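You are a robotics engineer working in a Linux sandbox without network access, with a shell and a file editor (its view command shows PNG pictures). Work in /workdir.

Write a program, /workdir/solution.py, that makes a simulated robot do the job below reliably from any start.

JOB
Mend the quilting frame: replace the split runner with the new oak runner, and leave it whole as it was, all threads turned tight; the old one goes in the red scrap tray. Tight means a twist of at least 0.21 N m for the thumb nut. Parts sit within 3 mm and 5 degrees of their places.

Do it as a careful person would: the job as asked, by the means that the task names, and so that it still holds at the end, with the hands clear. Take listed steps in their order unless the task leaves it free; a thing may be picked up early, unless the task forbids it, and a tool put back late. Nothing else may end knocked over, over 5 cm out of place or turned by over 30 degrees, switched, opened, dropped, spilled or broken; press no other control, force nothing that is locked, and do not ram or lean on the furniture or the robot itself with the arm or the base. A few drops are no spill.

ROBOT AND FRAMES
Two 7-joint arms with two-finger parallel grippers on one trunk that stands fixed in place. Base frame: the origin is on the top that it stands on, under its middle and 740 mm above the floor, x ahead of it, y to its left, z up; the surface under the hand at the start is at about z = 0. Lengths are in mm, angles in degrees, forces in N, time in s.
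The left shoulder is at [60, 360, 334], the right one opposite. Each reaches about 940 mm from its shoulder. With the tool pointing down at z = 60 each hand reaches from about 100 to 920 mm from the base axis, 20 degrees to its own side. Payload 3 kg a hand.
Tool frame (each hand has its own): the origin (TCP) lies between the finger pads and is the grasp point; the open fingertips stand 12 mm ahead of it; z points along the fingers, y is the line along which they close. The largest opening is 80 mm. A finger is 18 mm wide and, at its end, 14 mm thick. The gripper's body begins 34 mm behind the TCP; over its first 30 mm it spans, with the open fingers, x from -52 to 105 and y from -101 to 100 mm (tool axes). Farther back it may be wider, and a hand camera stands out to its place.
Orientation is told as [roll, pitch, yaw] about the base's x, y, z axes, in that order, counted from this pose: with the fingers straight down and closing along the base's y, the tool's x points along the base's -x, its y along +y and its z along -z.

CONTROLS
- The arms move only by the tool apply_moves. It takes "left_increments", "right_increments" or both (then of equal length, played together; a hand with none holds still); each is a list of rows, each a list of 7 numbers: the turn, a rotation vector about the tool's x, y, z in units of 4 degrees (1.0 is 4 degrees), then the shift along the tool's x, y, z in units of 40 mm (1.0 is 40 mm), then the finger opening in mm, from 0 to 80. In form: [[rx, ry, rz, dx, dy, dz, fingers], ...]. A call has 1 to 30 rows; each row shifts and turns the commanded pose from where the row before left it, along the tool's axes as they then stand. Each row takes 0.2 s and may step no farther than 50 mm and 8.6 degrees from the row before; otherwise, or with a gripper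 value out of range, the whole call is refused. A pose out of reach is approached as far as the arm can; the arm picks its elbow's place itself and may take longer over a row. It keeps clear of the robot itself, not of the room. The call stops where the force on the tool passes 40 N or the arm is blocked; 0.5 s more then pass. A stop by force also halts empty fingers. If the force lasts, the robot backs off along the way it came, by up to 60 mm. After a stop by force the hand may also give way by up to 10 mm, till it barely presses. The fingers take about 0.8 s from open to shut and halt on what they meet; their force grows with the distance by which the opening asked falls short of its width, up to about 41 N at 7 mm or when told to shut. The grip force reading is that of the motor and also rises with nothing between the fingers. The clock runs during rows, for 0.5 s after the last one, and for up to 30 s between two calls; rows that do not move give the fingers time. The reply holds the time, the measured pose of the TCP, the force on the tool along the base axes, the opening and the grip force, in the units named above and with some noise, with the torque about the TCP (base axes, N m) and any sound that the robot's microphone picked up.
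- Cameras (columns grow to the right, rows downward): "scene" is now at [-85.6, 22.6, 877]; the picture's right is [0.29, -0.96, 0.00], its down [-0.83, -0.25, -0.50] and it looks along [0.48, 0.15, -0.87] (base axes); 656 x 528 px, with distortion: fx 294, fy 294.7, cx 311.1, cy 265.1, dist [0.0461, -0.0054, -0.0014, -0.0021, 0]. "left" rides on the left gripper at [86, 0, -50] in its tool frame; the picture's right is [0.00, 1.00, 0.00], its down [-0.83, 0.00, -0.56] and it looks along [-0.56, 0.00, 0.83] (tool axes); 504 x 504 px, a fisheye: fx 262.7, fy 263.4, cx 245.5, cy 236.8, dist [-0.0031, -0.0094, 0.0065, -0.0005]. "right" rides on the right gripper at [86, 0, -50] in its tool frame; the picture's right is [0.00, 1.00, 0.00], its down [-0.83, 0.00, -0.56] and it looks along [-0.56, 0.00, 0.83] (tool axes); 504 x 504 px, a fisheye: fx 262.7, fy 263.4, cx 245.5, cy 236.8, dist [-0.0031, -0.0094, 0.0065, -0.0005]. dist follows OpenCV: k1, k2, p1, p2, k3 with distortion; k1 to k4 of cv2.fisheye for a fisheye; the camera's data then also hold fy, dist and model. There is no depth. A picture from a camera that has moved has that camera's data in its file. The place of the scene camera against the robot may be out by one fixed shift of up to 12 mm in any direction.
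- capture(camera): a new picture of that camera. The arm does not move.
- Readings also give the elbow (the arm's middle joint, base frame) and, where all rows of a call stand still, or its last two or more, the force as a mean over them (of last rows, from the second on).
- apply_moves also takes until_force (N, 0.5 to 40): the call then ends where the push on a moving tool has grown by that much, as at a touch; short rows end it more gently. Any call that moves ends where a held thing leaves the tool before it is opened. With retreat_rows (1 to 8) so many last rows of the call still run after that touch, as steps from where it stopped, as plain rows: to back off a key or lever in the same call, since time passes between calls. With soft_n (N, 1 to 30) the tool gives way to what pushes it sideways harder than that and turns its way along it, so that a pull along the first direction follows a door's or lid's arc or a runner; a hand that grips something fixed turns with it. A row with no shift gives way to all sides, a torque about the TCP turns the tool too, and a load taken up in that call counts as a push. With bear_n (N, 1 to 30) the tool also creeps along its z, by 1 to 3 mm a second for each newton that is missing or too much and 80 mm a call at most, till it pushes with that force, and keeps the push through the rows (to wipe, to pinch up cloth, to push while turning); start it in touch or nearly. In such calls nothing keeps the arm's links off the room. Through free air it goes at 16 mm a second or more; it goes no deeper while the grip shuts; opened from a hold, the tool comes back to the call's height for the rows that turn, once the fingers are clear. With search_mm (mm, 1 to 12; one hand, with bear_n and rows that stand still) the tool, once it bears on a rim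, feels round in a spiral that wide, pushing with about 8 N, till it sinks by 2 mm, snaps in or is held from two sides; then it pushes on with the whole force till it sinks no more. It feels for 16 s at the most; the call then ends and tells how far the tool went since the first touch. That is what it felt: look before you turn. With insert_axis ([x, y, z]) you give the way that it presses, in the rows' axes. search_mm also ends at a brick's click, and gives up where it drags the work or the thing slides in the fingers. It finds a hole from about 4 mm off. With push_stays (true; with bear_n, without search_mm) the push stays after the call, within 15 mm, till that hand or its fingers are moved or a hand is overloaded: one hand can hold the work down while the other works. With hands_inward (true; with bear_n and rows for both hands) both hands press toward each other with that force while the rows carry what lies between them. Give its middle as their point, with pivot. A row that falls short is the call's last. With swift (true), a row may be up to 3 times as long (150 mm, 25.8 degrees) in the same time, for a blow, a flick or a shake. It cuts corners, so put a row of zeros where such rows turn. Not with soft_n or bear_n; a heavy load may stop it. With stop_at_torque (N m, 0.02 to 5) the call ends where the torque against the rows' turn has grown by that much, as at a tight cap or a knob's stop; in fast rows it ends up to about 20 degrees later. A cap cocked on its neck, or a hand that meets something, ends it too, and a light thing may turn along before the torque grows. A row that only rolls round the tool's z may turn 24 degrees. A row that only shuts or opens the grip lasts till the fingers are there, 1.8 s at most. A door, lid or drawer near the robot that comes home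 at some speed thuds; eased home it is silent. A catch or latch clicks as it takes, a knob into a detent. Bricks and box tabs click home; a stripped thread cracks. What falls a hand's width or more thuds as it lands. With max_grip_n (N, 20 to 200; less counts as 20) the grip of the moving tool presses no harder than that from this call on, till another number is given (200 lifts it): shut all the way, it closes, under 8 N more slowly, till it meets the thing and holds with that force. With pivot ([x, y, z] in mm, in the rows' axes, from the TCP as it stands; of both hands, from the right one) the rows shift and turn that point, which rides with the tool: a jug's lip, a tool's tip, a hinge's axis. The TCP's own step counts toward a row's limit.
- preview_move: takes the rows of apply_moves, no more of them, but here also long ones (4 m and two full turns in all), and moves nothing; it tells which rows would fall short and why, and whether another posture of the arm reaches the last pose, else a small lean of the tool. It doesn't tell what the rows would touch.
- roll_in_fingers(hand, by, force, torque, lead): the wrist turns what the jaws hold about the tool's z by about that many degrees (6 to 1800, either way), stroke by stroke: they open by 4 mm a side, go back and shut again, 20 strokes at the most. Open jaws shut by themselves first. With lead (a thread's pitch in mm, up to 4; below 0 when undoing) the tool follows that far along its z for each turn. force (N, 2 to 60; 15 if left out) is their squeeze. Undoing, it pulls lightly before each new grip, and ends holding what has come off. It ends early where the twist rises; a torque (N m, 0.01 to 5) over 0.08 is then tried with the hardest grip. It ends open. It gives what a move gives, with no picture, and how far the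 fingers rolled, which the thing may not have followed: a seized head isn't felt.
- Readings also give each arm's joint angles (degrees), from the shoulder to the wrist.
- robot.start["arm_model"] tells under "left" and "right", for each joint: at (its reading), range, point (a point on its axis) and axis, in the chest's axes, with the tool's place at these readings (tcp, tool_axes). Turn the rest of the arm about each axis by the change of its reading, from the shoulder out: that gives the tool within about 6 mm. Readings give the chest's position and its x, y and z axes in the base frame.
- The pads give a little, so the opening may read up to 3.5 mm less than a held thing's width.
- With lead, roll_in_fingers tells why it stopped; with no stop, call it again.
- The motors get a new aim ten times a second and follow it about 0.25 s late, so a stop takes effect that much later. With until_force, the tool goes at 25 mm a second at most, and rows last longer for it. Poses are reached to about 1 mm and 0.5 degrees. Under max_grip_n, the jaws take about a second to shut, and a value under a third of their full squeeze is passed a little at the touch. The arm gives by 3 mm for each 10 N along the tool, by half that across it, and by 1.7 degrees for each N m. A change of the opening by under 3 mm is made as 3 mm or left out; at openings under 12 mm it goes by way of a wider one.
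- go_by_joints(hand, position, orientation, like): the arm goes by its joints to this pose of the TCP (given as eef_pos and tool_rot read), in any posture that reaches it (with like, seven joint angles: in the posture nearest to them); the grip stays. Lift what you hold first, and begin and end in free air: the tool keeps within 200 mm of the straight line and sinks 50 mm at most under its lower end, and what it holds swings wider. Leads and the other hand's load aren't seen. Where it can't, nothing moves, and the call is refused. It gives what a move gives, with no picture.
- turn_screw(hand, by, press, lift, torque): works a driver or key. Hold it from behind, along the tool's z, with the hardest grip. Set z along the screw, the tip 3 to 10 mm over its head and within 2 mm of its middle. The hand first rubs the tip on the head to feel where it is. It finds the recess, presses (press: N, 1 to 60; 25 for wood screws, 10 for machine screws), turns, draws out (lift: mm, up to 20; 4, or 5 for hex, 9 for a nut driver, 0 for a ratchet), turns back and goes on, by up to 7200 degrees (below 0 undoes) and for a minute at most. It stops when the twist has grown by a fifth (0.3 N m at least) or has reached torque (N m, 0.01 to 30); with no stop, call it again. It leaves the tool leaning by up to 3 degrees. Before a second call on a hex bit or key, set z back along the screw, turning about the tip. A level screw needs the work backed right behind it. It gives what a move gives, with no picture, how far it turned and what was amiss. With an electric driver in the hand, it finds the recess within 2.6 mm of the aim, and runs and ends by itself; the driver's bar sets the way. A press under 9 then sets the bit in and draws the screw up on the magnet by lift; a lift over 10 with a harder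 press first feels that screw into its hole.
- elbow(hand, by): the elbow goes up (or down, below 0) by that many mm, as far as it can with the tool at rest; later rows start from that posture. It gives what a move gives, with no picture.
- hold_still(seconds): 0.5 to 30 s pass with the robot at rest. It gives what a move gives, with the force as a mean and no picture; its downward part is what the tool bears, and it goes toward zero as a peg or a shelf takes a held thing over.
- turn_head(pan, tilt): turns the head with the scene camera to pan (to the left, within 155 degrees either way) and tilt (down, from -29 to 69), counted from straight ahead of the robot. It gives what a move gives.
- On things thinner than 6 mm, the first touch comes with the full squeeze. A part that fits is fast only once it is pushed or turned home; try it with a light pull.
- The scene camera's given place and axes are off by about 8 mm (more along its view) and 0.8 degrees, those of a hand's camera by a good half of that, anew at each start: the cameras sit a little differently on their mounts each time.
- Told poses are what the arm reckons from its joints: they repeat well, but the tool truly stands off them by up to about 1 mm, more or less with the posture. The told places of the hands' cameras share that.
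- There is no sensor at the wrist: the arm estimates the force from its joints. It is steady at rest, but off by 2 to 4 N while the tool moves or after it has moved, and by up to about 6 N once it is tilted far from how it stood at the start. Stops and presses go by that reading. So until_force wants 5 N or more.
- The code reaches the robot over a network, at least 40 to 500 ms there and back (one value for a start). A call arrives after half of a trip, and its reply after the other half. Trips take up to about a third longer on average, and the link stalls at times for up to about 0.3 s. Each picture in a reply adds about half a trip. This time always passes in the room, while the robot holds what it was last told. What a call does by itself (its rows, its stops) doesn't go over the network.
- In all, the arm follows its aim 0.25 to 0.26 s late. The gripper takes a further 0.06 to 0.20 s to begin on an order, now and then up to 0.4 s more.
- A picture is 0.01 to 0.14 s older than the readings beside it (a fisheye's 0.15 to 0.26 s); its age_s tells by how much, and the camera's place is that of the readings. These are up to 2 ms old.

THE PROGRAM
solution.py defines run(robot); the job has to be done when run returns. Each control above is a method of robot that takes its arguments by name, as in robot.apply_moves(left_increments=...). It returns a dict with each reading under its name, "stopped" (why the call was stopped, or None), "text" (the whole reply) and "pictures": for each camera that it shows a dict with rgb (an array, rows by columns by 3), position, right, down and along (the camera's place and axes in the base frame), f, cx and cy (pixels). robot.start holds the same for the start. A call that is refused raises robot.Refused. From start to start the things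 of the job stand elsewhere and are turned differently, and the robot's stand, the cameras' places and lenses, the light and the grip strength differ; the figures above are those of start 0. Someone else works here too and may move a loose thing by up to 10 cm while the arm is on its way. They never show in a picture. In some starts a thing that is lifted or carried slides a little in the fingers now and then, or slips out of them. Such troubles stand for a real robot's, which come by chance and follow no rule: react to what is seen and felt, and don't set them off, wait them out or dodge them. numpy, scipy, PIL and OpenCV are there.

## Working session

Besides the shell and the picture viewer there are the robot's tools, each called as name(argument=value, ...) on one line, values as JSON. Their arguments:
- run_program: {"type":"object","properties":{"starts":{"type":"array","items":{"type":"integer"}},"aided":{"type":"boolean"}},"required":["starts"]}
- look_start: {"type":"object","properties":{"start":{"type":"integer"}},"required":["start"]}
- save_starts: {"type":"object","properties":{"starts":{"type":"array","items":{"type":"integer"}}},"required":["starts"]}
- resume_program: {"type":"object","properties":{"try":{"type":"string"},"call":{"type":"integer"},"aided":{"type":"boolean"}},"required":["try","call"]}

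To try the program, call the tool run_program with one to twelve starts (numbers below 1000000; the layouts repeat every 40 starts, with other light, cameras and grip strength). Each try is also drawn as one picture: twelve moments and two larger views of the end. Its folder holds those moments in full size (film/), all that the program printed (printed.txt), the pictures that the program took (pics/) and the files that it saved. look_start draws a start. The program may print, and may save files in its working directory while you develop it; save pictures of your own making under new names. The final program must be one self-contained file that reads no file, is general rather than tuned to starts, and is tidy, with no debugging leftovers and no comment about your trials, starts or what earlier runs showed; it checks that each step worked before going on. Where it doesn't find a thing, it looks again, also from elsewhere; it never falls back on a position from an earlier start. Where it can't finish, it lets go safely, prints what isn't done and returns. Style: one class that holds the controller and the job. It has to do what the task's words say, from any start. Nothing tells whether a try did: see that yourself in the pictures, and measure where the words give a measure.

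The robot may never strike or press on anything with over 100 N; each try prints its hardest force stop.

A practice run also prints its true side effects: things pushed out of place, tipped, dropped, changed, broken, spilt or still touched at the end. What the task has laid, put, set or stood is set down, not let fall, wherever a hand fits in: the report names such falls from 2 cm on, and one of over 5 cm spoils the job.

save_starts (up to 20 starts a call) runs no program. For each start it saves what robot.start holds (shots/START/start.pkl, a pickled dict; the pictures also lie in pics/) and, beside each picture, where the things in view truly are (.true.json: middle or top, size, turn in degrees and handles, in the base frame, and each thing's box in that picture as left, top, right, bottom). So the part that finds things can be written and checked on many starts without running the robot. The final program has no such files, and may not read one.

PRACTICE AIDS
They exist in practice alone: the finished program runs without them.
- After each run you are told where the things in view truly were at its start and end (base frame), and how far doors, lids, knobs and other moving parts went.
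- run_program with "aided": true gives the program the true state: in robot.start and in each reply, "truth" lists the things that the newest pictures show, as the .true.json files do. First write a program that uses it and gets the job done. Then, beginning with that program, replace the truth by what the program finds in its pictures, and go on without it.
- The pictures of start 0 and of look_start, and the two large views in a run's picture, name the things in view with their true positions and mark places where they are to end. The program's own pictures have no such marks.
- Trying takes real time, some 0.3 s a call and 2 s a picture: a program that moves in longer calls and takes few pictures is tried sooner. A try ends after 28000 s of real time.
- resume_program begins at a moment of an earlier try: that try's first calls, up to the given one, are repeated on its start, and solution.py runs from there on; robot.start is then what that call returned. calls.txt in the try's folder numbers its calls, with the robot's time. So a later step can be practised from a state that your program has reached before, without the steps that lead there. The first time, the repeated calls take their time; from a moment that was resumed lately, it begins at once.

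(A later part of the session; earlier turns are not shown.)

```bash
cd /workdir/dev; sed -n 1,420p src/b_job.py
```

```text
# ---------------------------------------------------------------- the robot and the job

HANDS = {'right': 1, 'left': -1}
TRAVEL = 150.0                  # height of the TCP between places
REACH = (310.0, 770.0)          # from the shoulder, with the fingers down
WRIST = (-197.0, 103.0)         # the part of the last joint's range that is used
REST = (15.0, 330.0, 560.0)     # azimuth outward, distance from the shoulder and height of a resting hand
OPEN, AJAR = 44.0, 38.0         # openings of the fingers: to come down round a part, and to turn past a nut
PITCH = 1.25                    # of the thread
THREAD_TOP = 89.7               # height of a nut's underside where it leaves the thread
STROKE = 300.0                  # of the wrist
TIGHT = 0.28                    # N m: the twist that a nut has to be felt to hold; 0.21 is asked for
LIGHT, FIRM, FULL = 22.0, 42.0, 200.0   # N: grips; the light one slips over a nut that has come home
AWKWARD = 25.0                  # the cost of a grip from which on another way is sought
MAP_MIDDLE, MAP_HALF, MAP_CELL = np.array([400.0, 50.0]), 130, 5.0
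LEVEL = (10, 10, 1.5, 0.1, 0.1, 5)      # how far the six numbers of a fit may go for a thing that lies flat
LOOSE = (10, 10, 8, 1, 1, 5)
FLAT = (10, 10, 0.1, 0.1, 0.1, 5)
FAR = (20, 20, 5, 0.5, 0.5, 5)
FALLEN = (10, 10, 10, 6, 10, 5)
IN_FINGERS = (2, 1, 5, 0.7, 5, 1.5)

HAND_POINTS = np.array([(x, s * y, z) for s in SIDES for xs, ys, z in
                        [((-9, 9), (22, 36), -12), ((-12, 12), (62,), 15), ((-35, -12, 12, 35), (101,), 34),
                         ((-40, 45), (30, 55, 80), 34), ((-60, -80, -105), (35,), 34), ((52, -105), (10,), 34),
                         ((0,), (70,), 34)] for x in xs for y in ys], float)


def footprint(form):
    x, y = np.meshgrid(np.linspace(-1, 1, max(3, int(form.half[0] / 12))), (-1, 1))
    return np.c_[x.ravel() * form.half[0], y.ravel() * form.half[1], np.zeros(x.size)]


def raised(matrix, z):
    """The same pose at height z."""
    return pose(z=z - matrix[2, 3]) @ matrix


def levelled(matrix, z):
    return pose(*matrix[:2, 3], z, heading(matrix))


def apart(first, second):
    return np.linalg.norm(first[:2, 3] - second[:2, 3])


def distance_from(mask):
    return MAP_CELL * cv2.distanceTransform((~mask).astype(np.uint8), cv2.DIST_L2, 5).clip(0, 999)


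def without_specks(mask):
    return cv2.morphologyEx(mask.astype(np.uint8), cv2.MORPH_OPEN, np.ones((5, 5))) > 0


def part(name, form, seat=None):
    """A part is mounted at its seat on the stand, is held with a grip, or lies at its pose; it waits on its spot."""
    return SimpleNamespace(name=name, form=form, seat=seat, mounted=seat is not None, pose=None, spot=None,
                           grip=None, looks=None, first_looks=None, lost=False, fallen=False, misses=0)


class FrameMender:
    """Drives the two arms through the repair, finding everything in the cameras' pictures."""

    def __init__(self, robot):
        self.robot = robot
        self.state = dict(robot.start)
        chest = np.array(self.state['chest position'])
        self.shoulder = {hand: chest + self.state['arm_model'][hand]['point'][0] for hand in HANDS}
        self.aim = {hand: self.reading(hand) for hand in HANDS}
        self.opening = {hand: min(80.0, self.state[hand + '_grip_width']) for hand in HANDS}
        self.held = dict.fromkeys(HANDS)
        self.resting = dict.fromkeys(HANDS, False)
        self.correction = {camera: np.zeros(6) for camera in ('scene', *HANDS)}
        self.mount = {hand: np.linalg.inv(self.reading(hand)) @ view_of(self.state['pictures'][hand], np.zeros(6)).told
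                      for hand in HANDS}
        self.bias = {hand: np.eye(4) for hand in HANDS}
        self.calibrated = set()

        self.nuts = [part(f'thumb nut {k + 1}', NUT, pose(s * STUD_X, t * STUD_Y, STRETCHER_TOP))
                     for k, (s, t) in enumerate(product(SIDES, SIDES))]
        self.stretchers = [part(f'stretcher {k + 1}', STRETCHER, pose(s * STUD_X, 0, RUNNER_TOP, 90))
                           for k, s in enumerate(SIDES)]
        self.sound = part('sound runner', RUNNER, pose(0, STUD_Y, FOOT_TOP))
        self.split = part('split runner', SPLIT_RUNNER, pose(0, -STUD_Y, FOOT_TOP))
        self.new = part('new runner', RUNNER, self.split.seat)
        self.new.mounted = False
        self.tray = part('scrap tray', TRAY)
        self.parts = [*self.nuts, *self.stretchers, self.sound, self.split, self.new, self.tray]
        self.stand = None
        self.maps = None
        self.slid = []
        self.shunned = []

    # ------------------------------------------------------------ arms

    def call(self, name, **arguments):
        reply = getattr(self.robot, name)(**arguments)
        self.state.update(reply)
        return reply

    def reading(self, hand):
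        roll, pitch, yaw = self.state[hand + '_tool_rot']
        return pose(*self.state[hand + '_eef_pos'], yaw, pitch, roll)

    def tool(self, hand):
        """The hand's pose, in agreement with its camera."""
        return self.reading(hand) @ self.bias[hand]

    def check_hold(self, hand):
        """Raises if a held part is no longer between the fingers."""
        thing = self.held[hand]
        if thing is not None and abs(self.state[hand + '_grip_width'] - 2 * thing.form.half[1]) > 4.5:
            self.let_go(hand, 0)
            thing.lost = True
            raise RuntimeError(f'{thing.name} slipped out of the fingers')

    def play(self, hand, steps, **options):
        """Plays steps, each six numbers of a nudge and an opening. Tells whether they ran to their end."""
        self.resting[hand] = False
        for first in range(0, len(steps), 30):
            some = np.array(steps[first:first + 30], float)
            rows = np.c_[some[:, 3:6] * [-1, 1, -1] / 4, some[:, :3] * [-1, 1, -1] / 40, some[:, 6]]
            reply = self.call('apply_moves', **{hand + '_increments': rows.tolist()}, **options)
            self.opening[hand] = some[-1, 6]
            for step in some:
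                self.aim[hand] = self.aim[hand] @ nudge(step)
            miss = difference(self.aim[hand], self.reading(hand))
            stopped = reply['stopped'] or np.linalg.norm(miss[:3]) > 6 or np.linalg.norm(miss[3:]) > 4
            if stopped:
                self.aim[hand] = self.reading(hand)
            self.check_hold(hand)
            if stopped:
                return False
        return True

    def pause(self, hand, opening=None, **options):
        """Stands still for a row, or till the fingers are at a new opening."""
        return self.play(hand, [[0] * 6 + [self.opening[hand] if opening is None else opening]], **options)

    def shift(self, hand, change, pace=25.0, **options):
        """Nudges the aim along a straight line, by pace mm a row at the most."""
        count = int(max(1, np.ceil(np.linalg.norm(change[:3]) / pace), np.ceil(np.linalg.norm(change[3:]) / 7)))
        path = [nudge(np.asarray(change) * k / count) for k in range(count + 1)]
        return self.play(hand, [[*difference(a, b), self.opening[hand]] for a, b in zip(path, path[1:])], **options)

    def glide(self, hand, target, pace=25.0, **options):
        return self.shift(hand, difference(self.aim[hand], target @ np.linalg.inv(self.bias[hand])), pace, **options)

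    def rise(self, hand, by, pace=25.0, **options):
        return self.shift(hand, difference(self.aim[hand], pose(z=by) @ self.aim[hand]), pace, **options)

    def settle(self, hand, target):
        """Goes to a pose nearby and works off what the joints' friction leaves."""
        for gain in (1.0,) + (0.7,) * 4 + (0.5,) * 5:
            error = difference(self.tool(hand), target)
            if np.linalg.norm(error[:2]) < 0.3 and np.all(np.abs(error[2:]) < [1.5, 0.6, 0.6, 0.14]):
                break
            self.shift(hand, gain * error, 12.0)

    def touch_down(self, hand, lowest, force=5.0):
        """Lowers the hand gently till it meets something or its TCP is at lowest; gives the height reached."""
        self.rise(hand, lowest - self.tool(hand)[2, 3], 1.8, until_force=force)
        return self.tool(hand)[2, 3]

    def station(self, hand, tool):
        """A level hand's azimuth and distance from its shoulder, its height and its last joint's angle."""
        x, y = tool[:2, 3] - self.shoulder[hand][:2]
        azimuth = np.degrees(np.arctan2(y, x))
        middle = np.mean(WRIST)
        wrist = middle + wrap(HANDS[hand] * (azimuth - heading(tool)) - middle)
        return np.array([azimuth, np.hypot(x, y), tool[2, 3], wrist])

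    def at_station(self, hand, station):
        azimuth, radius, z, wrist = station
        x, y = self.shoulder[hand][:2] + radius * np.array([np.cos(np.radians(azimuth)), np.sin(np.radians(azimuth))])
        return pose(x, y, z, azimuth - HANDS[hand] * wrist)

    def swing(self, hand, station):
        """Goes by the joints to a station, with the elbow up in the arm's own plane."""
        azimuth, radius, z, wrist = station
        out, up = radius - 88, z + 207 - self.shoulder[hand][2]
        upper, fore, span = np.hypot(316, 82.5), np.hypot(384, 82.5), np.hypot(out, up)
        elbow, lean = np.degrees(np.arccos(np.clip([(upper ** 2 + fore ** 2 - span ** 2) / (2 * upper * fore),
                                                    (upper ** 2 + span ** 2 - fore ** 2) / (2 * upper * span)], -1, 1)))
        second, fourth = 75.4 - np.degrees(np.arctan2(up, out)) - lean, 206.8 - elbow
        like = np.array([HANDS[hand] * azimuth, second, 0, fourth, 0, 180 - second - fourth, wrist])
        target = self.at_station(hand, station)
        try:
            reply = self.call('go_by_joints', hand=hand, position=target[:3, 3].tolist(),
                              orientation=[0.0, 0.0, float(heading(target))], like=like.tolist())
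        except self.robot.Refused:
            return False
        self.resting[hand] = False
        self.aim[hand] = self.reading(hand) if reply['stopped'] else target
        self.check_hold(hand)
        return not reply['stopped']

    def route(self, hand, start, end, detour):
        """The stations by which the hand and its load keep clearest of what is tall; a detour goes higher."""
        obstacles, thing = self.obstacles(), self.held[hand]
        load = np.empty((0, 3)) if thing is None else carry(thing.grip, footprint(thing.form))

        def cost(stations):
            legs = [np.linspace(a, b, 12) for a, b in zip([start, *stations], stations)]
            tools = [self.at_station(hand, station) for station in np.vstack(legs)]
            gaps = [self.gap(carry(tool, np.vstack([HAND_POINTS, load])), obstacles) for tool in tools]
            return np.maximum(0, 25 - np.array(gaps)).sum() + 5 * len(stations)

        routes = [] if detour else [[end]]
        for share, radius in product((0, 0.5, 1), (420, 560) if detour else (None, 420, 560)):
            hub = start + share * (end - start)
            hub[1:3] = radius or hub[1], hub[2] + 60 * detour
            routes.append([np.r_[hub[:3], start[3]], np.r_[hub[:3], end[3]], end])
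        return min(routes, key=cost)

    def lift(self, hand):
        height = self.tool(hand)[2, 3]
        return height > TRAVEL - 5 or self.rise(hand, TRAVEL - height)

    def go(self, hand, end):
        """Lifts a hand and brings it to a station, by another way if the first fails."""
        for detour in range(3):
            self.lift(hand)
            start = self.station(hand, self.tool(hand))
            if all(self.swing(hand, station) for station in self.route(hand, start, end, detour)):
                return
        raise RuntimeError(f'the {hand} arm found no way')

    def travel(self, hand, target):
        """Brings a hand over the things on the table to a level pose that is no lower than TRAVEL."""
        for other in HANDS:
            if other != hand:
                self.rest(other)
        self.lift(hand)
        target = levelled(target, max(TRAVEL, target[2, 3]))
        start, end = self.station(hand, self.tool(hand)), self.station(hand, target)
        near = np.linalg.norm(target[:3, 3] - self.tool(hand)[:3, 3]) < 100 and abs(end[3] - start[3]) < 30
        if not (near and self.glide(hand, target)):
            self.go(hand, end)

    def rest(self, hand):
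        """Puts an arm up and to its own side, out of the other's way and of the scene camera's view."""
        if not self.resting[hand]:
            self.go(hand, np.array([-HANDS[hand] * REST[0], *REST[1:], 0.0]))
            self.resting[hand] = True

    # ------------------------------------------------------------ room to work

    def where(self, thing, stand=None):
        return (self.stand if stand is None else stand) @ thing.seat if thing.mounted else thing.pose

    def obstacles(self, without=(), stand=None, frame=True):
        """The upright solids round the work: robot, frame, loose things and the spots kept for them."""
        stand = self.stand if stand is None else stand
        placed = [(solid(33, 33, 0, 900, round_=True), np.eye(4)), (solid(76, 76, 0, 108, round_=True), np.eye(4))]
        placed += [(solid(95, 95, 0, 420, round_=True), pose(*shoulder[:2])) for shoulder in self.shoulder.values()]
        placed += self.shunned
        if frame and stand is not None:
            placed += [(body, stand) for body in STAND.solids]
        for thing in self.parts:
            if any(thing is other for other in without):
                continue
            lies = thing.grip is None and (frame and stand is not None if thing.mounted else thing.pose is not None)
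            places = [self.where(thing, stand) if lies and not thing.lost else None, thing.spot]
            placed += [(thing.form.solids[0], matrix) for matrix in places if matrix is not None]
        middles = np.array([carry(matrix, body.middle) for body, matrix in placed])
        halves = np.array([body.half for body, _ in placed])
        return SimpleNamespace(middle=middles[:, :2], half=halves[:, :2], top=middles[:, 2] + halves[:, 2],
                               axes=np.array([matrix[:2, :2] for _, matrix in placed]),
                               round=np.array([body.round for body, _ in placed]))

    def on_map(self, name, points):
        cells = np.round((points[:, :2] - MAP_MIDDLE) / MAP_CELL).astype(int).clip(-MAP_HALF, MAP_HALF) + MAP_HALF
        return getattr(self.maps, name)[cells[:, 1], cells[:, 0]]

    def gap(self, points, obstacles):
        """The least level distance of the points from anything that stands as high as they are."""
        local = np.einsum('pki,kij->pkj', points[:, None, :2] - obstacles.middle, obstacles.axes)
        over = np.abs(local) - obstacles.half
        distance = np.where(obstacles.round, np.linalg.norm(local, axis=2) - obstacles.half[:, 0],
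                            np.linalg.norm(over.clip(0), axis=2) + over.max(2).clip(None, 0))
        gap = np.where(points[:, 2:] < obstacles.top + 2, distance, 999).min()
        if self.maps is not None:
            for name, height in (('clutter', 70), ('tall', 300)):
                gap = min(gap, np.where(points[:, 2] < height, self.on_map(name, points), 999).min())
        return gap

    def strain(self, hand, tool, obstacles, margin=10.0, any_wrist=False):
        """By how many mm a hand's pose is out of reach or too near to something; 0 if it is good."""
        _, radius, _, wrist = self.station(hand, tool)
        place, shoulder = tool[:2, 3], self.shoulder[hand][:2]
        other = next(self.shoulder[name][:2] for name in HANDS if name != hand)
        nearest = shoulder + (place - shoulder) * np.clip(-shoulder @ (place - shoulder) / radius ** 2, 0, 1)
        parked = other + REST[1] * np.array([np.cos(np.radians(REST[0])), HANDS[hand] * np.sin(np.radians(REST[0]))])
        excess = [REACH[0] - radius, radius - REACH[1], 245 - np.linalg.norm(place - other),
                  170 - np.linalg.norm(place - parked),
                  105 - np.linalg.norm(nearest), 2 * (margin - self.gap(carry(tool, HAND_POINTS), obstacles))]
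        if not any_wrist:
            excess += [10 * (WRIST[0] - wrist), 10 * (wrist - WRIST[1])]
        return np.maximum(0, excess).sum()

    def goals(self, thing, target, stand=None):
        """The poses that a part may take at its 'seat', its 'spot' or in the 'tray', each with a cost."""
        stand = self.stand if stand is None else stand
        if target == 'tray':
            place = self.tray.pose @ pose(z=4)
        else:
            place = stand @ thing.seat if target == 'seat' else thing.spot
        if thing.form is not NUT:
            reversed_cost = 6 if thing.form is STRETCHER and target == 'seat' else 0
            return [(place, 0), (place @ pose(yaw=180), reversed_cost)]
        outward = np.degrees(np.arctan2(*(place[:2, 3] - stand[:2, 3])[::-1]))
        return [(pose(*place[:3, 3], outward + turn), abs(turn) / 100 * (target == 'seat'))
                for turn in range(-180, 180, 30)]

    def wrist_way(self, hand, tool):
        return abs(self.station(hand, tool)[3] - self.state[hand + '_joint angles'][6])

    def best_goal(self, hand, grip, goals, obstacles):
        """The cost of the goal that a hand best brings a part to, and that goal."""
        hold = np.linalg.inv(grip)
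        return min(((cost + self.strain(hand, goal @ hold, obstacles) + self.wrist_way(hand, goal @ hold) / 500, goal)
                    for goal, cost in goals), key=lambda option: option[0])

    def best_grip(self, thing, source, goals, obstacles, hands=HANDS):
        """The hand and grip with which a part is best taken at source and brought to one of the goals.

        A goal out of reach counts only so much, since the other hand can take the part over from the table.
        """
        offsets = [offset for offset in (0, 20, -20, 40, -40, 60, -60)
                   if offset == 0 or abs(offset) <= thing.form.half[0] - 90]
        depth = 19 if thing.form.height > 16 else 15
        options = []
        for hand, offset in product(hands, offsets):
            cost = abs(offset) / 15 + (0 if hand in self.calibrated else 1) + 0.2 * self.resting[hand]
            if options and cost >= min(option.cost for option in options):
                continue
            if thing.form is NUT:
                tools = [pose(*source[:2, 3], source[2, 3] + depth, yaw) for yaw in range(0, 360, 30)]
                grips = [pose(z=-depth)] * len(tools)
                if thing.mounted:
                    cost += max(self.strain(hand, tool, obstacles, any_wrist=True) for tool in tools)
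            else:
                grips = [pose(offset, 0, -depth, yaw) for yaw in (0, 180)]
                tools = [source @ np.linalg.inv(grip) for grip in grips]
            onward = [self.best_goal(hand, grip, goals, obstacles)[0] if goals else 0 for grip in grips[:2]]
            for k, (tool, grip) in enumerate(zip(tools, grips)):
                own = self.strain(hand, tool, obstacles) + self.wrist_way(hand, tool) / 500
                own += min(onward[k % 2], AWKWARD + 5)
                options.append(SimpleNamespace(hand=hand, tool=tool, grip=grip, cost=cost + own))
        return min(options, key=lambda option: option.cost)

    def handiness(self, thing, place, obstacles):
        """How much more it costs each hand than the better one to get at a part in a place."""
        costs = np.array([self.best_grip(thing, place, [], obstacles, [hand]).cost for hand in HANDS])
        return costs - costs.min()

    def keep_spot(self, thing):
        """Chooses bare table near the frame for a part to wait on, handy for bringing it there and for fetching it."""
        seat, obstacles, outline_ = self.stand @ thing.seat, self.obstacles([thing, self.tray]), footprint(thing.form)
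        fetch = self.handiness(thing, self.goals(thing, 'tray' if thing is self.split else 'seat')[0][0], obstacles)
        if thing.grip is None:
            bring = self.handiness(thing, self.where(thing), obstacles)
        else:
            bring = np.array([0 if self.held[hand] is thing else np.inf for hand in HANDS])
        obstacles = self.obstacles([thing])
        grid = np.array(list(product(range(-440, 441, 20), repeat=2))) + self.stand[:2, 3]
        grid = grid[self.on_map('bare', grid) >= 30]
        costs = np.linalg.norm(grid - seat[:2, 3], axis=1) / 100
        yaws = (0,) if thing.form is NUT else heading(seat) + np.arange(0, 180, 22.5)
        best = (np.inf, None)
        for index in np.argsort(costs):
            if costs[index] >= best[0]:
                break
            for yaw in yaws:
                thing.spot = pose(*grid[index], 0, yaw)
                points = carry(thing.spot, outline_)
                beyond = self.on_map('beyond', points).max()
                cost = (costs[index] + beyond / 60 + max(0, beyond - 80) / 3
                        + max(0, 20 - self.on_map('bare', points).min()) + max(0, 35 - self.gap(points, obstacles)))
                if cost < best[0]:
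                    tools = [goal @ pose(z=15) for goal, _ in self.goals(thing, 'spot')]
                    tools = tools[::len(tools) // 4 or 1]
                    strains = [min(self.strain(hand, tool, obstacles, 18.0) for tool in tools) for hand in HANDS]
                    cost += min(bring + strains) + min(fetch + strains) / 2
                    best = min(best, (cost, thing.spot), key=lambda option: option[0])
        thing.spot = best[1]
        if best[0] > 4 * AWKWARD:
            raise RuntimeError(f'there is no room to lay {thing.name} down')

    def job_strain(self, stand):
        """How awkward the whole job would be with the frame standing so."""
        total, gone = 0.0, []
        for thing in (*self.nuts, *self.stretchers, self.split):
            gone.append(thing)
            goals = self.goals(thing, 'tray', stand) if thing is self.split else []
            total += self.best_grip(thing, stand @ thing.seat, goals, self.obstacles([*gone, self.tray], stand)).cost
        obstacles = self.obstacles([*gone, self.new], stand)
        return total + self.best_grip(self.new, self.new.pose, self.goals(self.new, 'seat', stand), obstacles).cost

    def best_slide(self, stand, axis, distance):
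        """The bar, and the grip on it, by which the frame is best slid along one of its axes."""
        end = stand @ nudge(distance * np.eye(6)[axis])
        bars = self.stretchers if axis == 0 else (self.sound, self.split, self.new)
        bars = [bar for bar in bars if bar.mounted]
        if not bars:
            return SimpleNamespace(cost=np.inf)
        obstacles, options = self.obstacles(frame=False), []
        for bar, hand, yaw in product(bars, HANDS, (0, 180)):
            grip = pose(z=-19 if axis else -15, yaw=yaw)
            tools = [place @ bar.seat @ np.linalg.inv(grip) for place in (stand, end)]
            wrists = [self.station(hand, tool)[3] for tool in tools]
            cost = sum(self.strain(hand, tool, obstacles) for tool in tools) + 100 * (abs(wrists[0] - wrists[1]) > 90)
            cost += (bar.seat[axis, 3] * distance < 0) + 2 * (hand not in self.calibrated)
            options.append(SimpleNamespace(bar=bar, hand=hand, tool=tools[0], grip=grip, cost=cost))
        best = min(options, key=lambda option: option.cost)
        rim = np.vstack([carry(pose(0, s * STUD_Y, FOOT_TOP), footprint(RUNNER)) for s in SIDES]
                        + [carry(pose(x, 0, 0, yaw), footprint(STRETCHER) * [1, 1.3, 1])
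```

```bash
cd /workdir/dev; sed -n 420,760p src/b_job.py
```

```text
                        + [carry(pose(x, 0, 0, yaw), footprint(STRETCHER) * [1, 1.3, 1])
                           for x, yaw in ((-STUD_X, 90), (0, 0), (STUD_X, 90))])
        gaps = [self.gap(carry(stand @ nudge(way * np.eye(6)[axis]), rim), obstacles)
                for way in np.linspace(0, distance, 8)]
        best.cost += 5 * max(0, min(20, gaps[0] - 2) - min(gaps))
        best.cost += max(0, self.on_map('beyond', carry(end, rim)).max() - 130)
        return best

    def plan_slides(self, strain):
        """The shortest slides of the frame, each (axis, distance), that leave little strain for where it then stands."""
        def effort(slides):
            return sum(4 + abs(distance) / 40 for _, distance in slides)

        steps = [d for d in range(-210, 211, 30) if d]
        plans = [[]] + [[(axis, d)] for axis in (0, 1) for d in steps]
        plans += [[(axis, a), (1 - axis, b)] for axis in (0, 1) for a in steps for b in steps]
        best = (np.inf, [])
        for slides in sorted(plans, key=effort):
            cost, stand = effort(slides), self.stand
            if cost + 4 >= best[0]:
                break
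            for axis, distance in slides:
                cost += self.best_slide(stand, axis, distance).cost
                stand = stand @ nudge(distance * np.eye(6)[axis])
            if cost + 4 < best[0]:
                best = min(best, (cost + strain(stand), slides), key=lambda option: option[0])
        return best[1]

    # ------------------------------------------------------------ seeing

    def frame_model(self):
        return [(STAND, np.eye(4))] + [(thing.form, thing.seat) for thing in self.parts if thing.mounted]

    def look(self, hand):
        """A view from a hand's camera; it also follows what the hand holds."""
        self.pause(hand)
        view = view_of(self.call('capture', camera=hand)['pictures'][hand], self.correction[hand])
        view.hand = view.told @ np.linalg.inv(self.mount[hand])
        self.bias[hand] = np.linalg.inv(self.reading(hand)) @ view.hand
        view.blocks = [(hand_solids(self.state[hand + '_grip_width']), view.hand)]
        thing = self.held[hand]
        if thing is not None:
            self.follow(view, thing)
            view.blocks.append((thing.form.solids, view.hand @ thing.grip))
        return view

    def follow(self, view, thing):
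        """Measures how a held part sits in the fingers: once as it is taken, and then by how its look changes."""
        model, to_hand = [(thing.form, np.eye(4))], np.linalg.inv(view.hand)
        if thing.looks is None:
            spread = (0.3, 1, 0.6, 0.1, 0.1, 1) if thing.form is NUT else (3, 2, 0.5, 0.5, 0.5, 2)
            thing.grip = to_hand @ fit([view], model, view.hand @ thing.grip, spread, (2, 2, 1, 0.5)).pose
            thing.looks = to_hand @ fit([view], model, view.hand @ thing.grip, IN_FINGERS, (1, 0.5, 0.5)).pose
            thing.first_looks = thing.looks
            return
        before, prior = view.hand @ thing.looks, view.hand @ thing.first_looks
        result = fit([view], model, before, IN_FINGERS, (2, 1, 0.5, 0.5), prior)
        points = seen_edges(view, model, result.pose)[:, :3]
        moves = project(view, carry(result.pose, points)) - project(view, carry(before, points))
        if result.score > 0.55 and np.percentile(np.linalg.norm(moves, axis=1), 80) < 0.8:
            return
        starts = [view.hand @ pose(0, 0, z, 0, pitch) @ thing.looks for z, pitch in product((0, -3, -6), (-8, 0, 8))]
        results = [fit([view], model, start, IN_FINGERS, (5, 5, 3, 2, 1, 0.5), prior) for start in starts]
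        looks = to_hand @ max([result] + results, key=lambda found: found.score * found.support).pose
        thing.grip, thing.looks = looks @ np.linalg.inv(thing.looks) @ thing.grip, looks

    def behind(self, view, model):
        """The view, less what these parts of the frame cover in it."""
        blocks = [(form.solids, self.stand @ seat) for form, seat in model]
        return SimpleNamespace(**{**vars(view), 'blocks': view.blocks + blocks})

    def recognise(self, view, model, guess, radius, cell, turn=40, spread=LEVEL, allowed=lambda place: True):
        """The best fit of a model within radius of a guess, and turn degrees of its heading."""
        extent = max(np.abs(seat[:2, 3]).max() + form.half[0] for form, seat in model)
        yaws = [0] if turn == 0 else np.arange(-turn, turn + 1e-6, 100 * cell / extent)
        starts = [guess] + search(view, model, guess[:3, 3], radius, heading(guess) + np.array(yaws), cell, 4)
        results = [fit([view], model, start, spread, (cell + 1, cell + 1, 2, 1, 1)) for start in starts]
        return max(results, key=lambda found: found.score * found.support * allowed(found.pose)
                   * (1.25 if apart(found.pose, guess) < 8 else 1))

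    def see_frame(self, view, radius=130):
        """Finds the frame, as far as it is built, in a hand's view."""
        model = self.frame_model()
        result = fit([view], model, levelled(self.stand, 0), LEVEL, (3, 2, 1, 1))
        if result.score < 0.72 or apart(result.pose, self.stand) > 3:
            result = self.recognise(view, model, levelled(self.stand, 0), radius, 2.5)
        if result.score < 0.6 or result.support < 40:
            return False
        self.stand = levelled(result.pose, result.pose[2, 3])
        return True

    def unclaimed(self, thing, place):
        """Whether a place is none at which another part of the same size is known to be."""
        likes = [other for other in self.parts if other is not thing and other.grip is None and not other.lost
                 and np.array_equal(other.form.half, thing.form.half) and self.where(other) is not None]
        return all(np.any(np.abs(difference(self.where(other), place)[:3]) > thing.form.half * [1.5, 1.5, 1.2])
                   for other in likes)

    def is_red(self, view, place):
        """Whether it is red inside the rim of a tray at this place."""
        edges = moved(place, seen_edges(view, [(TRAY, np.eye(4))], place))
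        inside = (edges[:, :3] + 12 * edges[:, 6:9])[edges[:, 2] > place[2, 3] + 10]
        colours = sample(view.image, project(view, inside)[None])[0] if len(inside) else np.zeros((1, 3))
        return np.mean(colours[:, 0] > 1.8 * colours[:, 1]) > 0.6

    def see_loose(self, view, thing, radius=130, turn=40):
        """Finds a part that is neither mounted nor held."""
        def allowed(place):
            return self.is_red(view, place) if thing is self.tray else self.unclaimed(thing, place)

        view, far = self.behind(view, self.frame_model()), not hasattr(view, 'hand')
        cell, spread = (4.0, FAR) if far else (2.0, FLAT if thing is self.tray else LEVEL)
        guess = thing.pose if thing.fallen else levelled(thing.pose, 0)
        result = self.recognise(view, [(thing.form, np.eye(4))], guess, radius, cell, 0 if thing.form is NUT else turn,
                                spread, allowed)
        if (result.score < (0.62 if far or thing is self.tray else 0.7) or result.doubt[:2].max() > 0.8 * cell
                or result.support < (16 if thing.form is NUT else 30) or not allowed(result.pose)):
            return False
        thing.pose = result.pose if thing.fallen else levelled(result.pose, 0 if far else result.pose[2, 3])
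        return True

    def see_mounted(self, view, thing, spread=(1, 1, 3, 2, 2, 0.5)):
        """The fit of one part on the frame, by itself."""
        others = [(other.form, other.seat) for other in self.parts if other.mounted and other is not thing]
        return fit([self.behind(view, others)], [(thing.form, np.eye(4))], self.where(thing), spread, (2, 2, 1, 1))

    def sits(self, view, thing):
        """Whether a part is seen at its seat."""
        result = self.see_mounted(view, thing)
        error = difference(self.where(thing), result.pose)
        return (result.score > 0.5 and np.linalg.norm(error[:3]) < 2.5
                and (thing.form is NUT or np.abs(error[3:]).max() < 2))

    def studs(self, view):
        """The stand's pose by the studs and the nuts on them, for the bars have play."""
        fast = [(form, seat) for form, seat in self.frame_model() if form is STAND or form is NUT]
        bars = [(form, seat) for form, seat in self.frame_model() if form is not STAND and form is not NUT]
        result = fit([self.behind(view, bars)], fast, self.stand, (0.4, 0.4, 0.1, 0.01, 0.01, 0.15), (1, 0.7, 0.7))
        return levelled(result.pose, self.stand[2, 3])

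    def vantage(self, place, z, yaws, hands=HANDS):
        """The hand and pose nearest to above a place from which it can look."""
        obstacles, shifts = self.obstacles(), range(-160, 161, 40)
        options = [(np.hypot(x, y) / 20 + 3 * (hand not in self.calibrated), hand, pose(*place + [x, y], z, yaw))
                   for hand, yaw, x, y in product(hands, yaws, shifts, shifts)]
        return min(options, key=lambda option: option[0] + self.strain(*option[1:], obstacles, 20.0))[1:]

    def calibrate(self, hand):
        """Finds how a hand's camera truly sits, from views of the frame from four sides."""
        views, matches, mounts = [], [], []
        first, height = self.station(hand, self.stand)[0] - HANDS[hand] * (WRIST[1] - 15), 0.0
        for k, (side, z) in enumerate([(0, 230), (70, 180), (-70, 180), (0, 230), (70, 200)]):
            yaw = first + HANDS[hand] * 67.5 * k
            place = carry(pose(*self.stand[:2, 3], 0, yaw), [0, side, 0])[:2]
            self.travel(hand, self.vantage(place, z, [yaw], [hand])[1])
            view = self.look(hand)
            mounts.append(difference(self.mount[hand], np.linalg.inv(self.reading(hand)) @ view.told))
            for z in height + np.array([0, 7, -7, 14, -14, 21, -21]):
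                found = self.recognise(view, self.frame_model(), raised(self.stand, z), 130, 3.0, spread=LOOSE)
                found = fit([view], self.frame_model(), found.pose, LOOSE, (3, 2, 1, 1))
                if found.score > 0.68:
                    break
            else:
                continue
            height = found.pose[2, 3]
            if views and apart(found.pose, self.stand) > 30:
                views, matches = [], []
            self.stand = levelled(found.pose, 0)
            if self.split.mounted and not self.calibrated and self.redness(view, found.pose) < 0:
                self.stand, found.pose = self.stand @ pose(yaw=180), found.pose @ pose(yaw=180)
            views.append(view)
            matches.append(match(view, self.frame_model(), found.pose, 1))
        if len(views) < 4:
            return False
        prior, stand, correction = self.stand, self.stand, self.correction[hand]
        for widen in (4, 1, 0, 0, 0):
            matches = [SimpleNamespace(**{**vars(m), 'window': np.full(len(m.window), 1.5 * widen)}) if widen
                       else match(m.view, self.frame_model(), stand, 1) for m in matches]
            result = solve(matches, stand, prior, (30, 30, 0.1, 0.05, 0.05, 5), correction)
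            stand, correction = result.pose, result.correction
            for view in views:
                view.camera = view.told @ nudge(correction)
        if result.score < 0.7:
            return False
        self.stand, self.correction[hand] = levelled(stand, 0), correction
        self.mount[hand] = self.mount[hand] @ nudge(np.mean(mounts, 0))
        self.calibrated.add(hand)
        return True

    def redness(self, view, stand):
        """How much redder the runner taken for the sound one is than that taken for the split one, which is grey."""
        top = np.array([(x, y, 18) for x in range(-80, 81, 8) for y in (-12.5, -6, 6, 12.5)])
        colours = [sample(view.image, project(view, carry(stand @ bar.seat, top))[None])[0]
                   for bar in (self.sound, self.split)]
        sound, split = (np.median((colour[:, 0] + 10) / (colour[:, 1] + 10)) for colour in colours)
        return sound - split

    def ready(self, hand):
        if hand not in self.calibrated and not any(self.calibrate(hand) for _ in range(3)):
            raise RuntimeError(f'the {hand} camera could not be checked against the frame')

    def scene_view(self):
        for hand in HANDS:
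            self.rest(hand)
        return view_of(self.call('capture', camera='scene')['pictures']['scene'], self.correction['scene'])

    def find_frame(self):
        """Looks for the frame all over the table with the scene camera, turning the head if need be."""
        pan, tilt = self.state['head pan, tilt']
        for turn in (0, 30, -30):
            if turn:
                self.call('turn_head', pan=pan + turn, tilt=tilt)
            guess = pose(*MAP_MIDDLE) if self.stand is None else levelled(self.stand, 0)
            result = self.recognise(self.scene_view(), self.frame_model(), guess, 480, 4.0, 90, FAR)
            if result.score > 0.55:
                self.stand = levelled(result.pose, 0)
                return
        raise RuntimeError('the frame was not found')

    def overlook(self, place, z, yaws):
        """A view from above a place."""
        hand, tool = self.vantage(place, z, yaws)
        self.ready(hand)
        self.travel(hand, tool)
        return self.look(hand)

    def sight(self, thing=None):
        """Finds a loose part, or the frame, from high above it, and from other sides and places if need be."""
        for attempt, shift in enumerate([(0, 0), (0, 0), (200, 0), (0, 200), (0, -200), (-200, 0), (0, 0)]):
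            if attempt == 6:
                if thing is None:
                    self.find_frame()
                else:
                    self.see_loose(self.scene_view(), thing, 480, 90)
            place = self.stand if thing is None else thing.pose
            view = self.overlook(place[:2, 3] + shift, 240, heading(place) + 90 * attempt + np.array([0, 180]))
            if self.see_frame(view, 250) if thing is None else self.see_loose(view, thing, 280, 90):
                return view
        raise RuntimeError(f'{"the frame" if thing is None else thing.name} was not found')

    def find_lost(self, thing):
        """Finds a part that has slipped out, at whatever height it has come to rest, by views from two sides."""
        model, nut = [(thing.form, np.eye(4))], thing.form is NUT
        yaws = [0] if nut else heading(thing.pose) + np.arange(-90, 90, 250 / thing.form.half[0])
        for attempt, shift in enumerate([(0, 0), (0, 0), (200, 0), (0, 200), (0, -200), (-200, 0)]):
            middle, views = thing.pose[:2, 3] + shift, []
            for side in (0, 90):
                views.append(self.overlook(middle, 220, heading(thing.pose) + 45 * attempt + side + np.array([0, 180])))
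                self.see_frame(views[-1], 30)
            views = [self.behind(view, self.frame_model()) for view in views]
            results = []
            for view, z in product(views, (0, 14, 28, 42, 55, 68, 82, 94)):
                for start in search(view, model, np.r_[middle, z], 170, yaws, 2.5, 5 if nut else 2):
                    start = fit([view], model, start, FALLEN, (4, 3, 2)).pose
                    results.append(fit(views, model, start, FALLEN, (5, 4, 2, 1, 1)))
            results = [found for found in results if found.pose[2, 3] > -4 and self.unclaimed(thing, found.pose)]
            best = max(results, key=lambda found: found.score ** 2 * found.support, default=None)
            if best is not None and best.score > 0.65 and best.support > (24 if nut else 60):
                thing.pose, thing.lost = best.pose, False
                thing.fallen = best.pose[2, 3] > 2.5
                return
        raise RuntimeError(f'{thing.name} was not found again')

    def survey(self):
        """Takes stock with the scene camera: the new runner, the tray, and where the table is bare."""
        view, model = self.scene_view(), self.frame_model()
        found = self.recognise(view, model, self.stand, 130, 4.0, spread=FAR)
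        if apart(found.pose, self.stand) < 45 and not self.correction['scene'].any():
            matches = [match(view, model, found.pose, 4)]
            matches[0].window = 4 * matches[0].window
            self.correction['scene'] = solve(matches, self.stand, self.stand, [0.1] * 6, np.zeros(6)).correction
            view.camera = view.told @ nudge(self.correction['scene'])
        elif apart(found.pose, self.stand) > 20 and found.score > 0.55:
            self.stand = levelled(found.pose, 0)
        for thing in (self.tray, self.new):
            thing.pose = pose(*MAP_MIDDLE) if thing.pose is None else thing.pose
            if not self.see_loose(view, thing, 480, 90):
                self.sight(thing)
        maps = self.chart(view)
        if self.maps is not None:
            maps.beyond = self.maps.beyond
        self.maps = maps

    def chart(self, view):
        """Maps of the table: distances from what isn't bare table, from clutter, from tall things; and beyond the work."""
        colours, known = plan_view(view, MAP_MIDDLE, MAP_HALF, MAP_CELL, 0)
        axis = np.arange(-MAP_HALF, MAP_HALF + 1) * MAP_CELL
        points = np.stack([*np.meshgrid(axis + MAP_MIDDLE[0], axis + MAP_MIDDLE[1]), np.zeros(known.shape)], -1).reshape(-1, 3)
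        eye = view.camera[:3, 3]
        rays = unit(points - eye)
        limbs = [(np.zeros(3), np.array([0, 0, 150.0]), 70)]
        for hand, shoulder in self.shoulder.items():
            elbow, tip = np.array(self.state[hand + '_elbow']), self.tool(hand)[:3, 3]
            limbs += [(shoulder * [1, 1, 0], shoulder, 140), (shoulder, elbow, 110), (elbow, tip + [0, 0, 200], 110),
                      (tip + [0, 0, 200], tip + [0, 0, 50], 135)]
        for first, second, radius in limbs:
            for centre in np.linspace(first, second, 8):
                known &= (np.linalg.norm(np.cross(centre - eye, rays), axis=1) > radius).reshape(known.shape)
        things = [(form.solids, self.stand @ seat) for form, seat in self.frame_model()]
        things += [(thing.form.solids, thing.pose) for thing in self.parts if not thing.mounted and thing.pose is not None]
        covered = np.any([hidden(eye, points, matrix, solids, 14) for solids, matrix in things], 0).reshape(known.shape)
        known &= ~covered

        level = np.log(cv2.GaussianBlur(colours, (0, 0), 1.0) + 10)
        hue, light = level[..., 0] - level[..., 1], level.mean(2)
        near = np.linalg.norm(points[:, :2] - self.stand[:2, 3], axis=1).reshape(known.shape) < 350
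        wood = known & near & (hue > np.median(hue[known & near & (hue > 0.2)]) - 0.1)
        hue, light = hue - np.median(hue[wood]), light - np.median(light[wood])
        mat = without_specks((hue < -0.45) & (light < 0.1) & (level[..., 1] > level[..., 2]))
        corners = np.vstack([carry(matrix, footprint(SimpleNamespace(half=solids[0].half))) for solids, matrix in things])
        corners = np.vstack([corners[:, :2], points[(mat & known).ravel(), :2], [(0, 0)]])
        work = np.zeros(known.shape, np.uint8)
        cv2.fillConvexPoly(work, cv2.convexHull(((corners - MAP_MIDDLE) / MAP_CELL + MAP_HALF).astype(np.int32)), 1)

        known_wood = known & (distance_from(mat) > 10)
        strange = without_specks(known_wood & (np.abs(hue) > 0.13))
        other = without_specks(known_wood & ((np.abs(hue) > 0.09) | (light < -0.35)))
        tall = strange & (distance_from(without_specks(strange & (light > 0.15))) < 40)
        return SimpleNamespace(bare=distance_from(other | ~known), clutter=distance_from(strange) - distance_from(~strange),
                               tall=distance_from(tall) - distance_from(~tall), beyond=distance_from(work > 0))

    # ------------------------------------------------------------ taking and laying down

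    def let_go(self, hand, z):
        """Opens the fingers and notes the part as lying at height z."""
        thing, self.held[hand] = self.held[hand], None
        thing.pose = levelled(self.tool(hand) @ thing.grip, z)
        thing.grip = thing.looks = None
        self.pause(hand, 2 * thing.form.half[1] + 7)

    def locate(self, view, thing):
        """Where a part is by a close view, or None."""
        if not thing.mounted:
            return thing.pose if self.see_loose(view, thing) else None
        if not self.see_frame(view):
            return None
        result = self.see_mounted(view, thing, (1, 1, 0.1, 0.05, 0.05, 0.5))
        return levelled(result.pose, result.pose[2, 3])

    def approach(self, thing, choose):
        """Brings the open fingers round a part, looking again on the way; choose gives the grip for where it is."""
```

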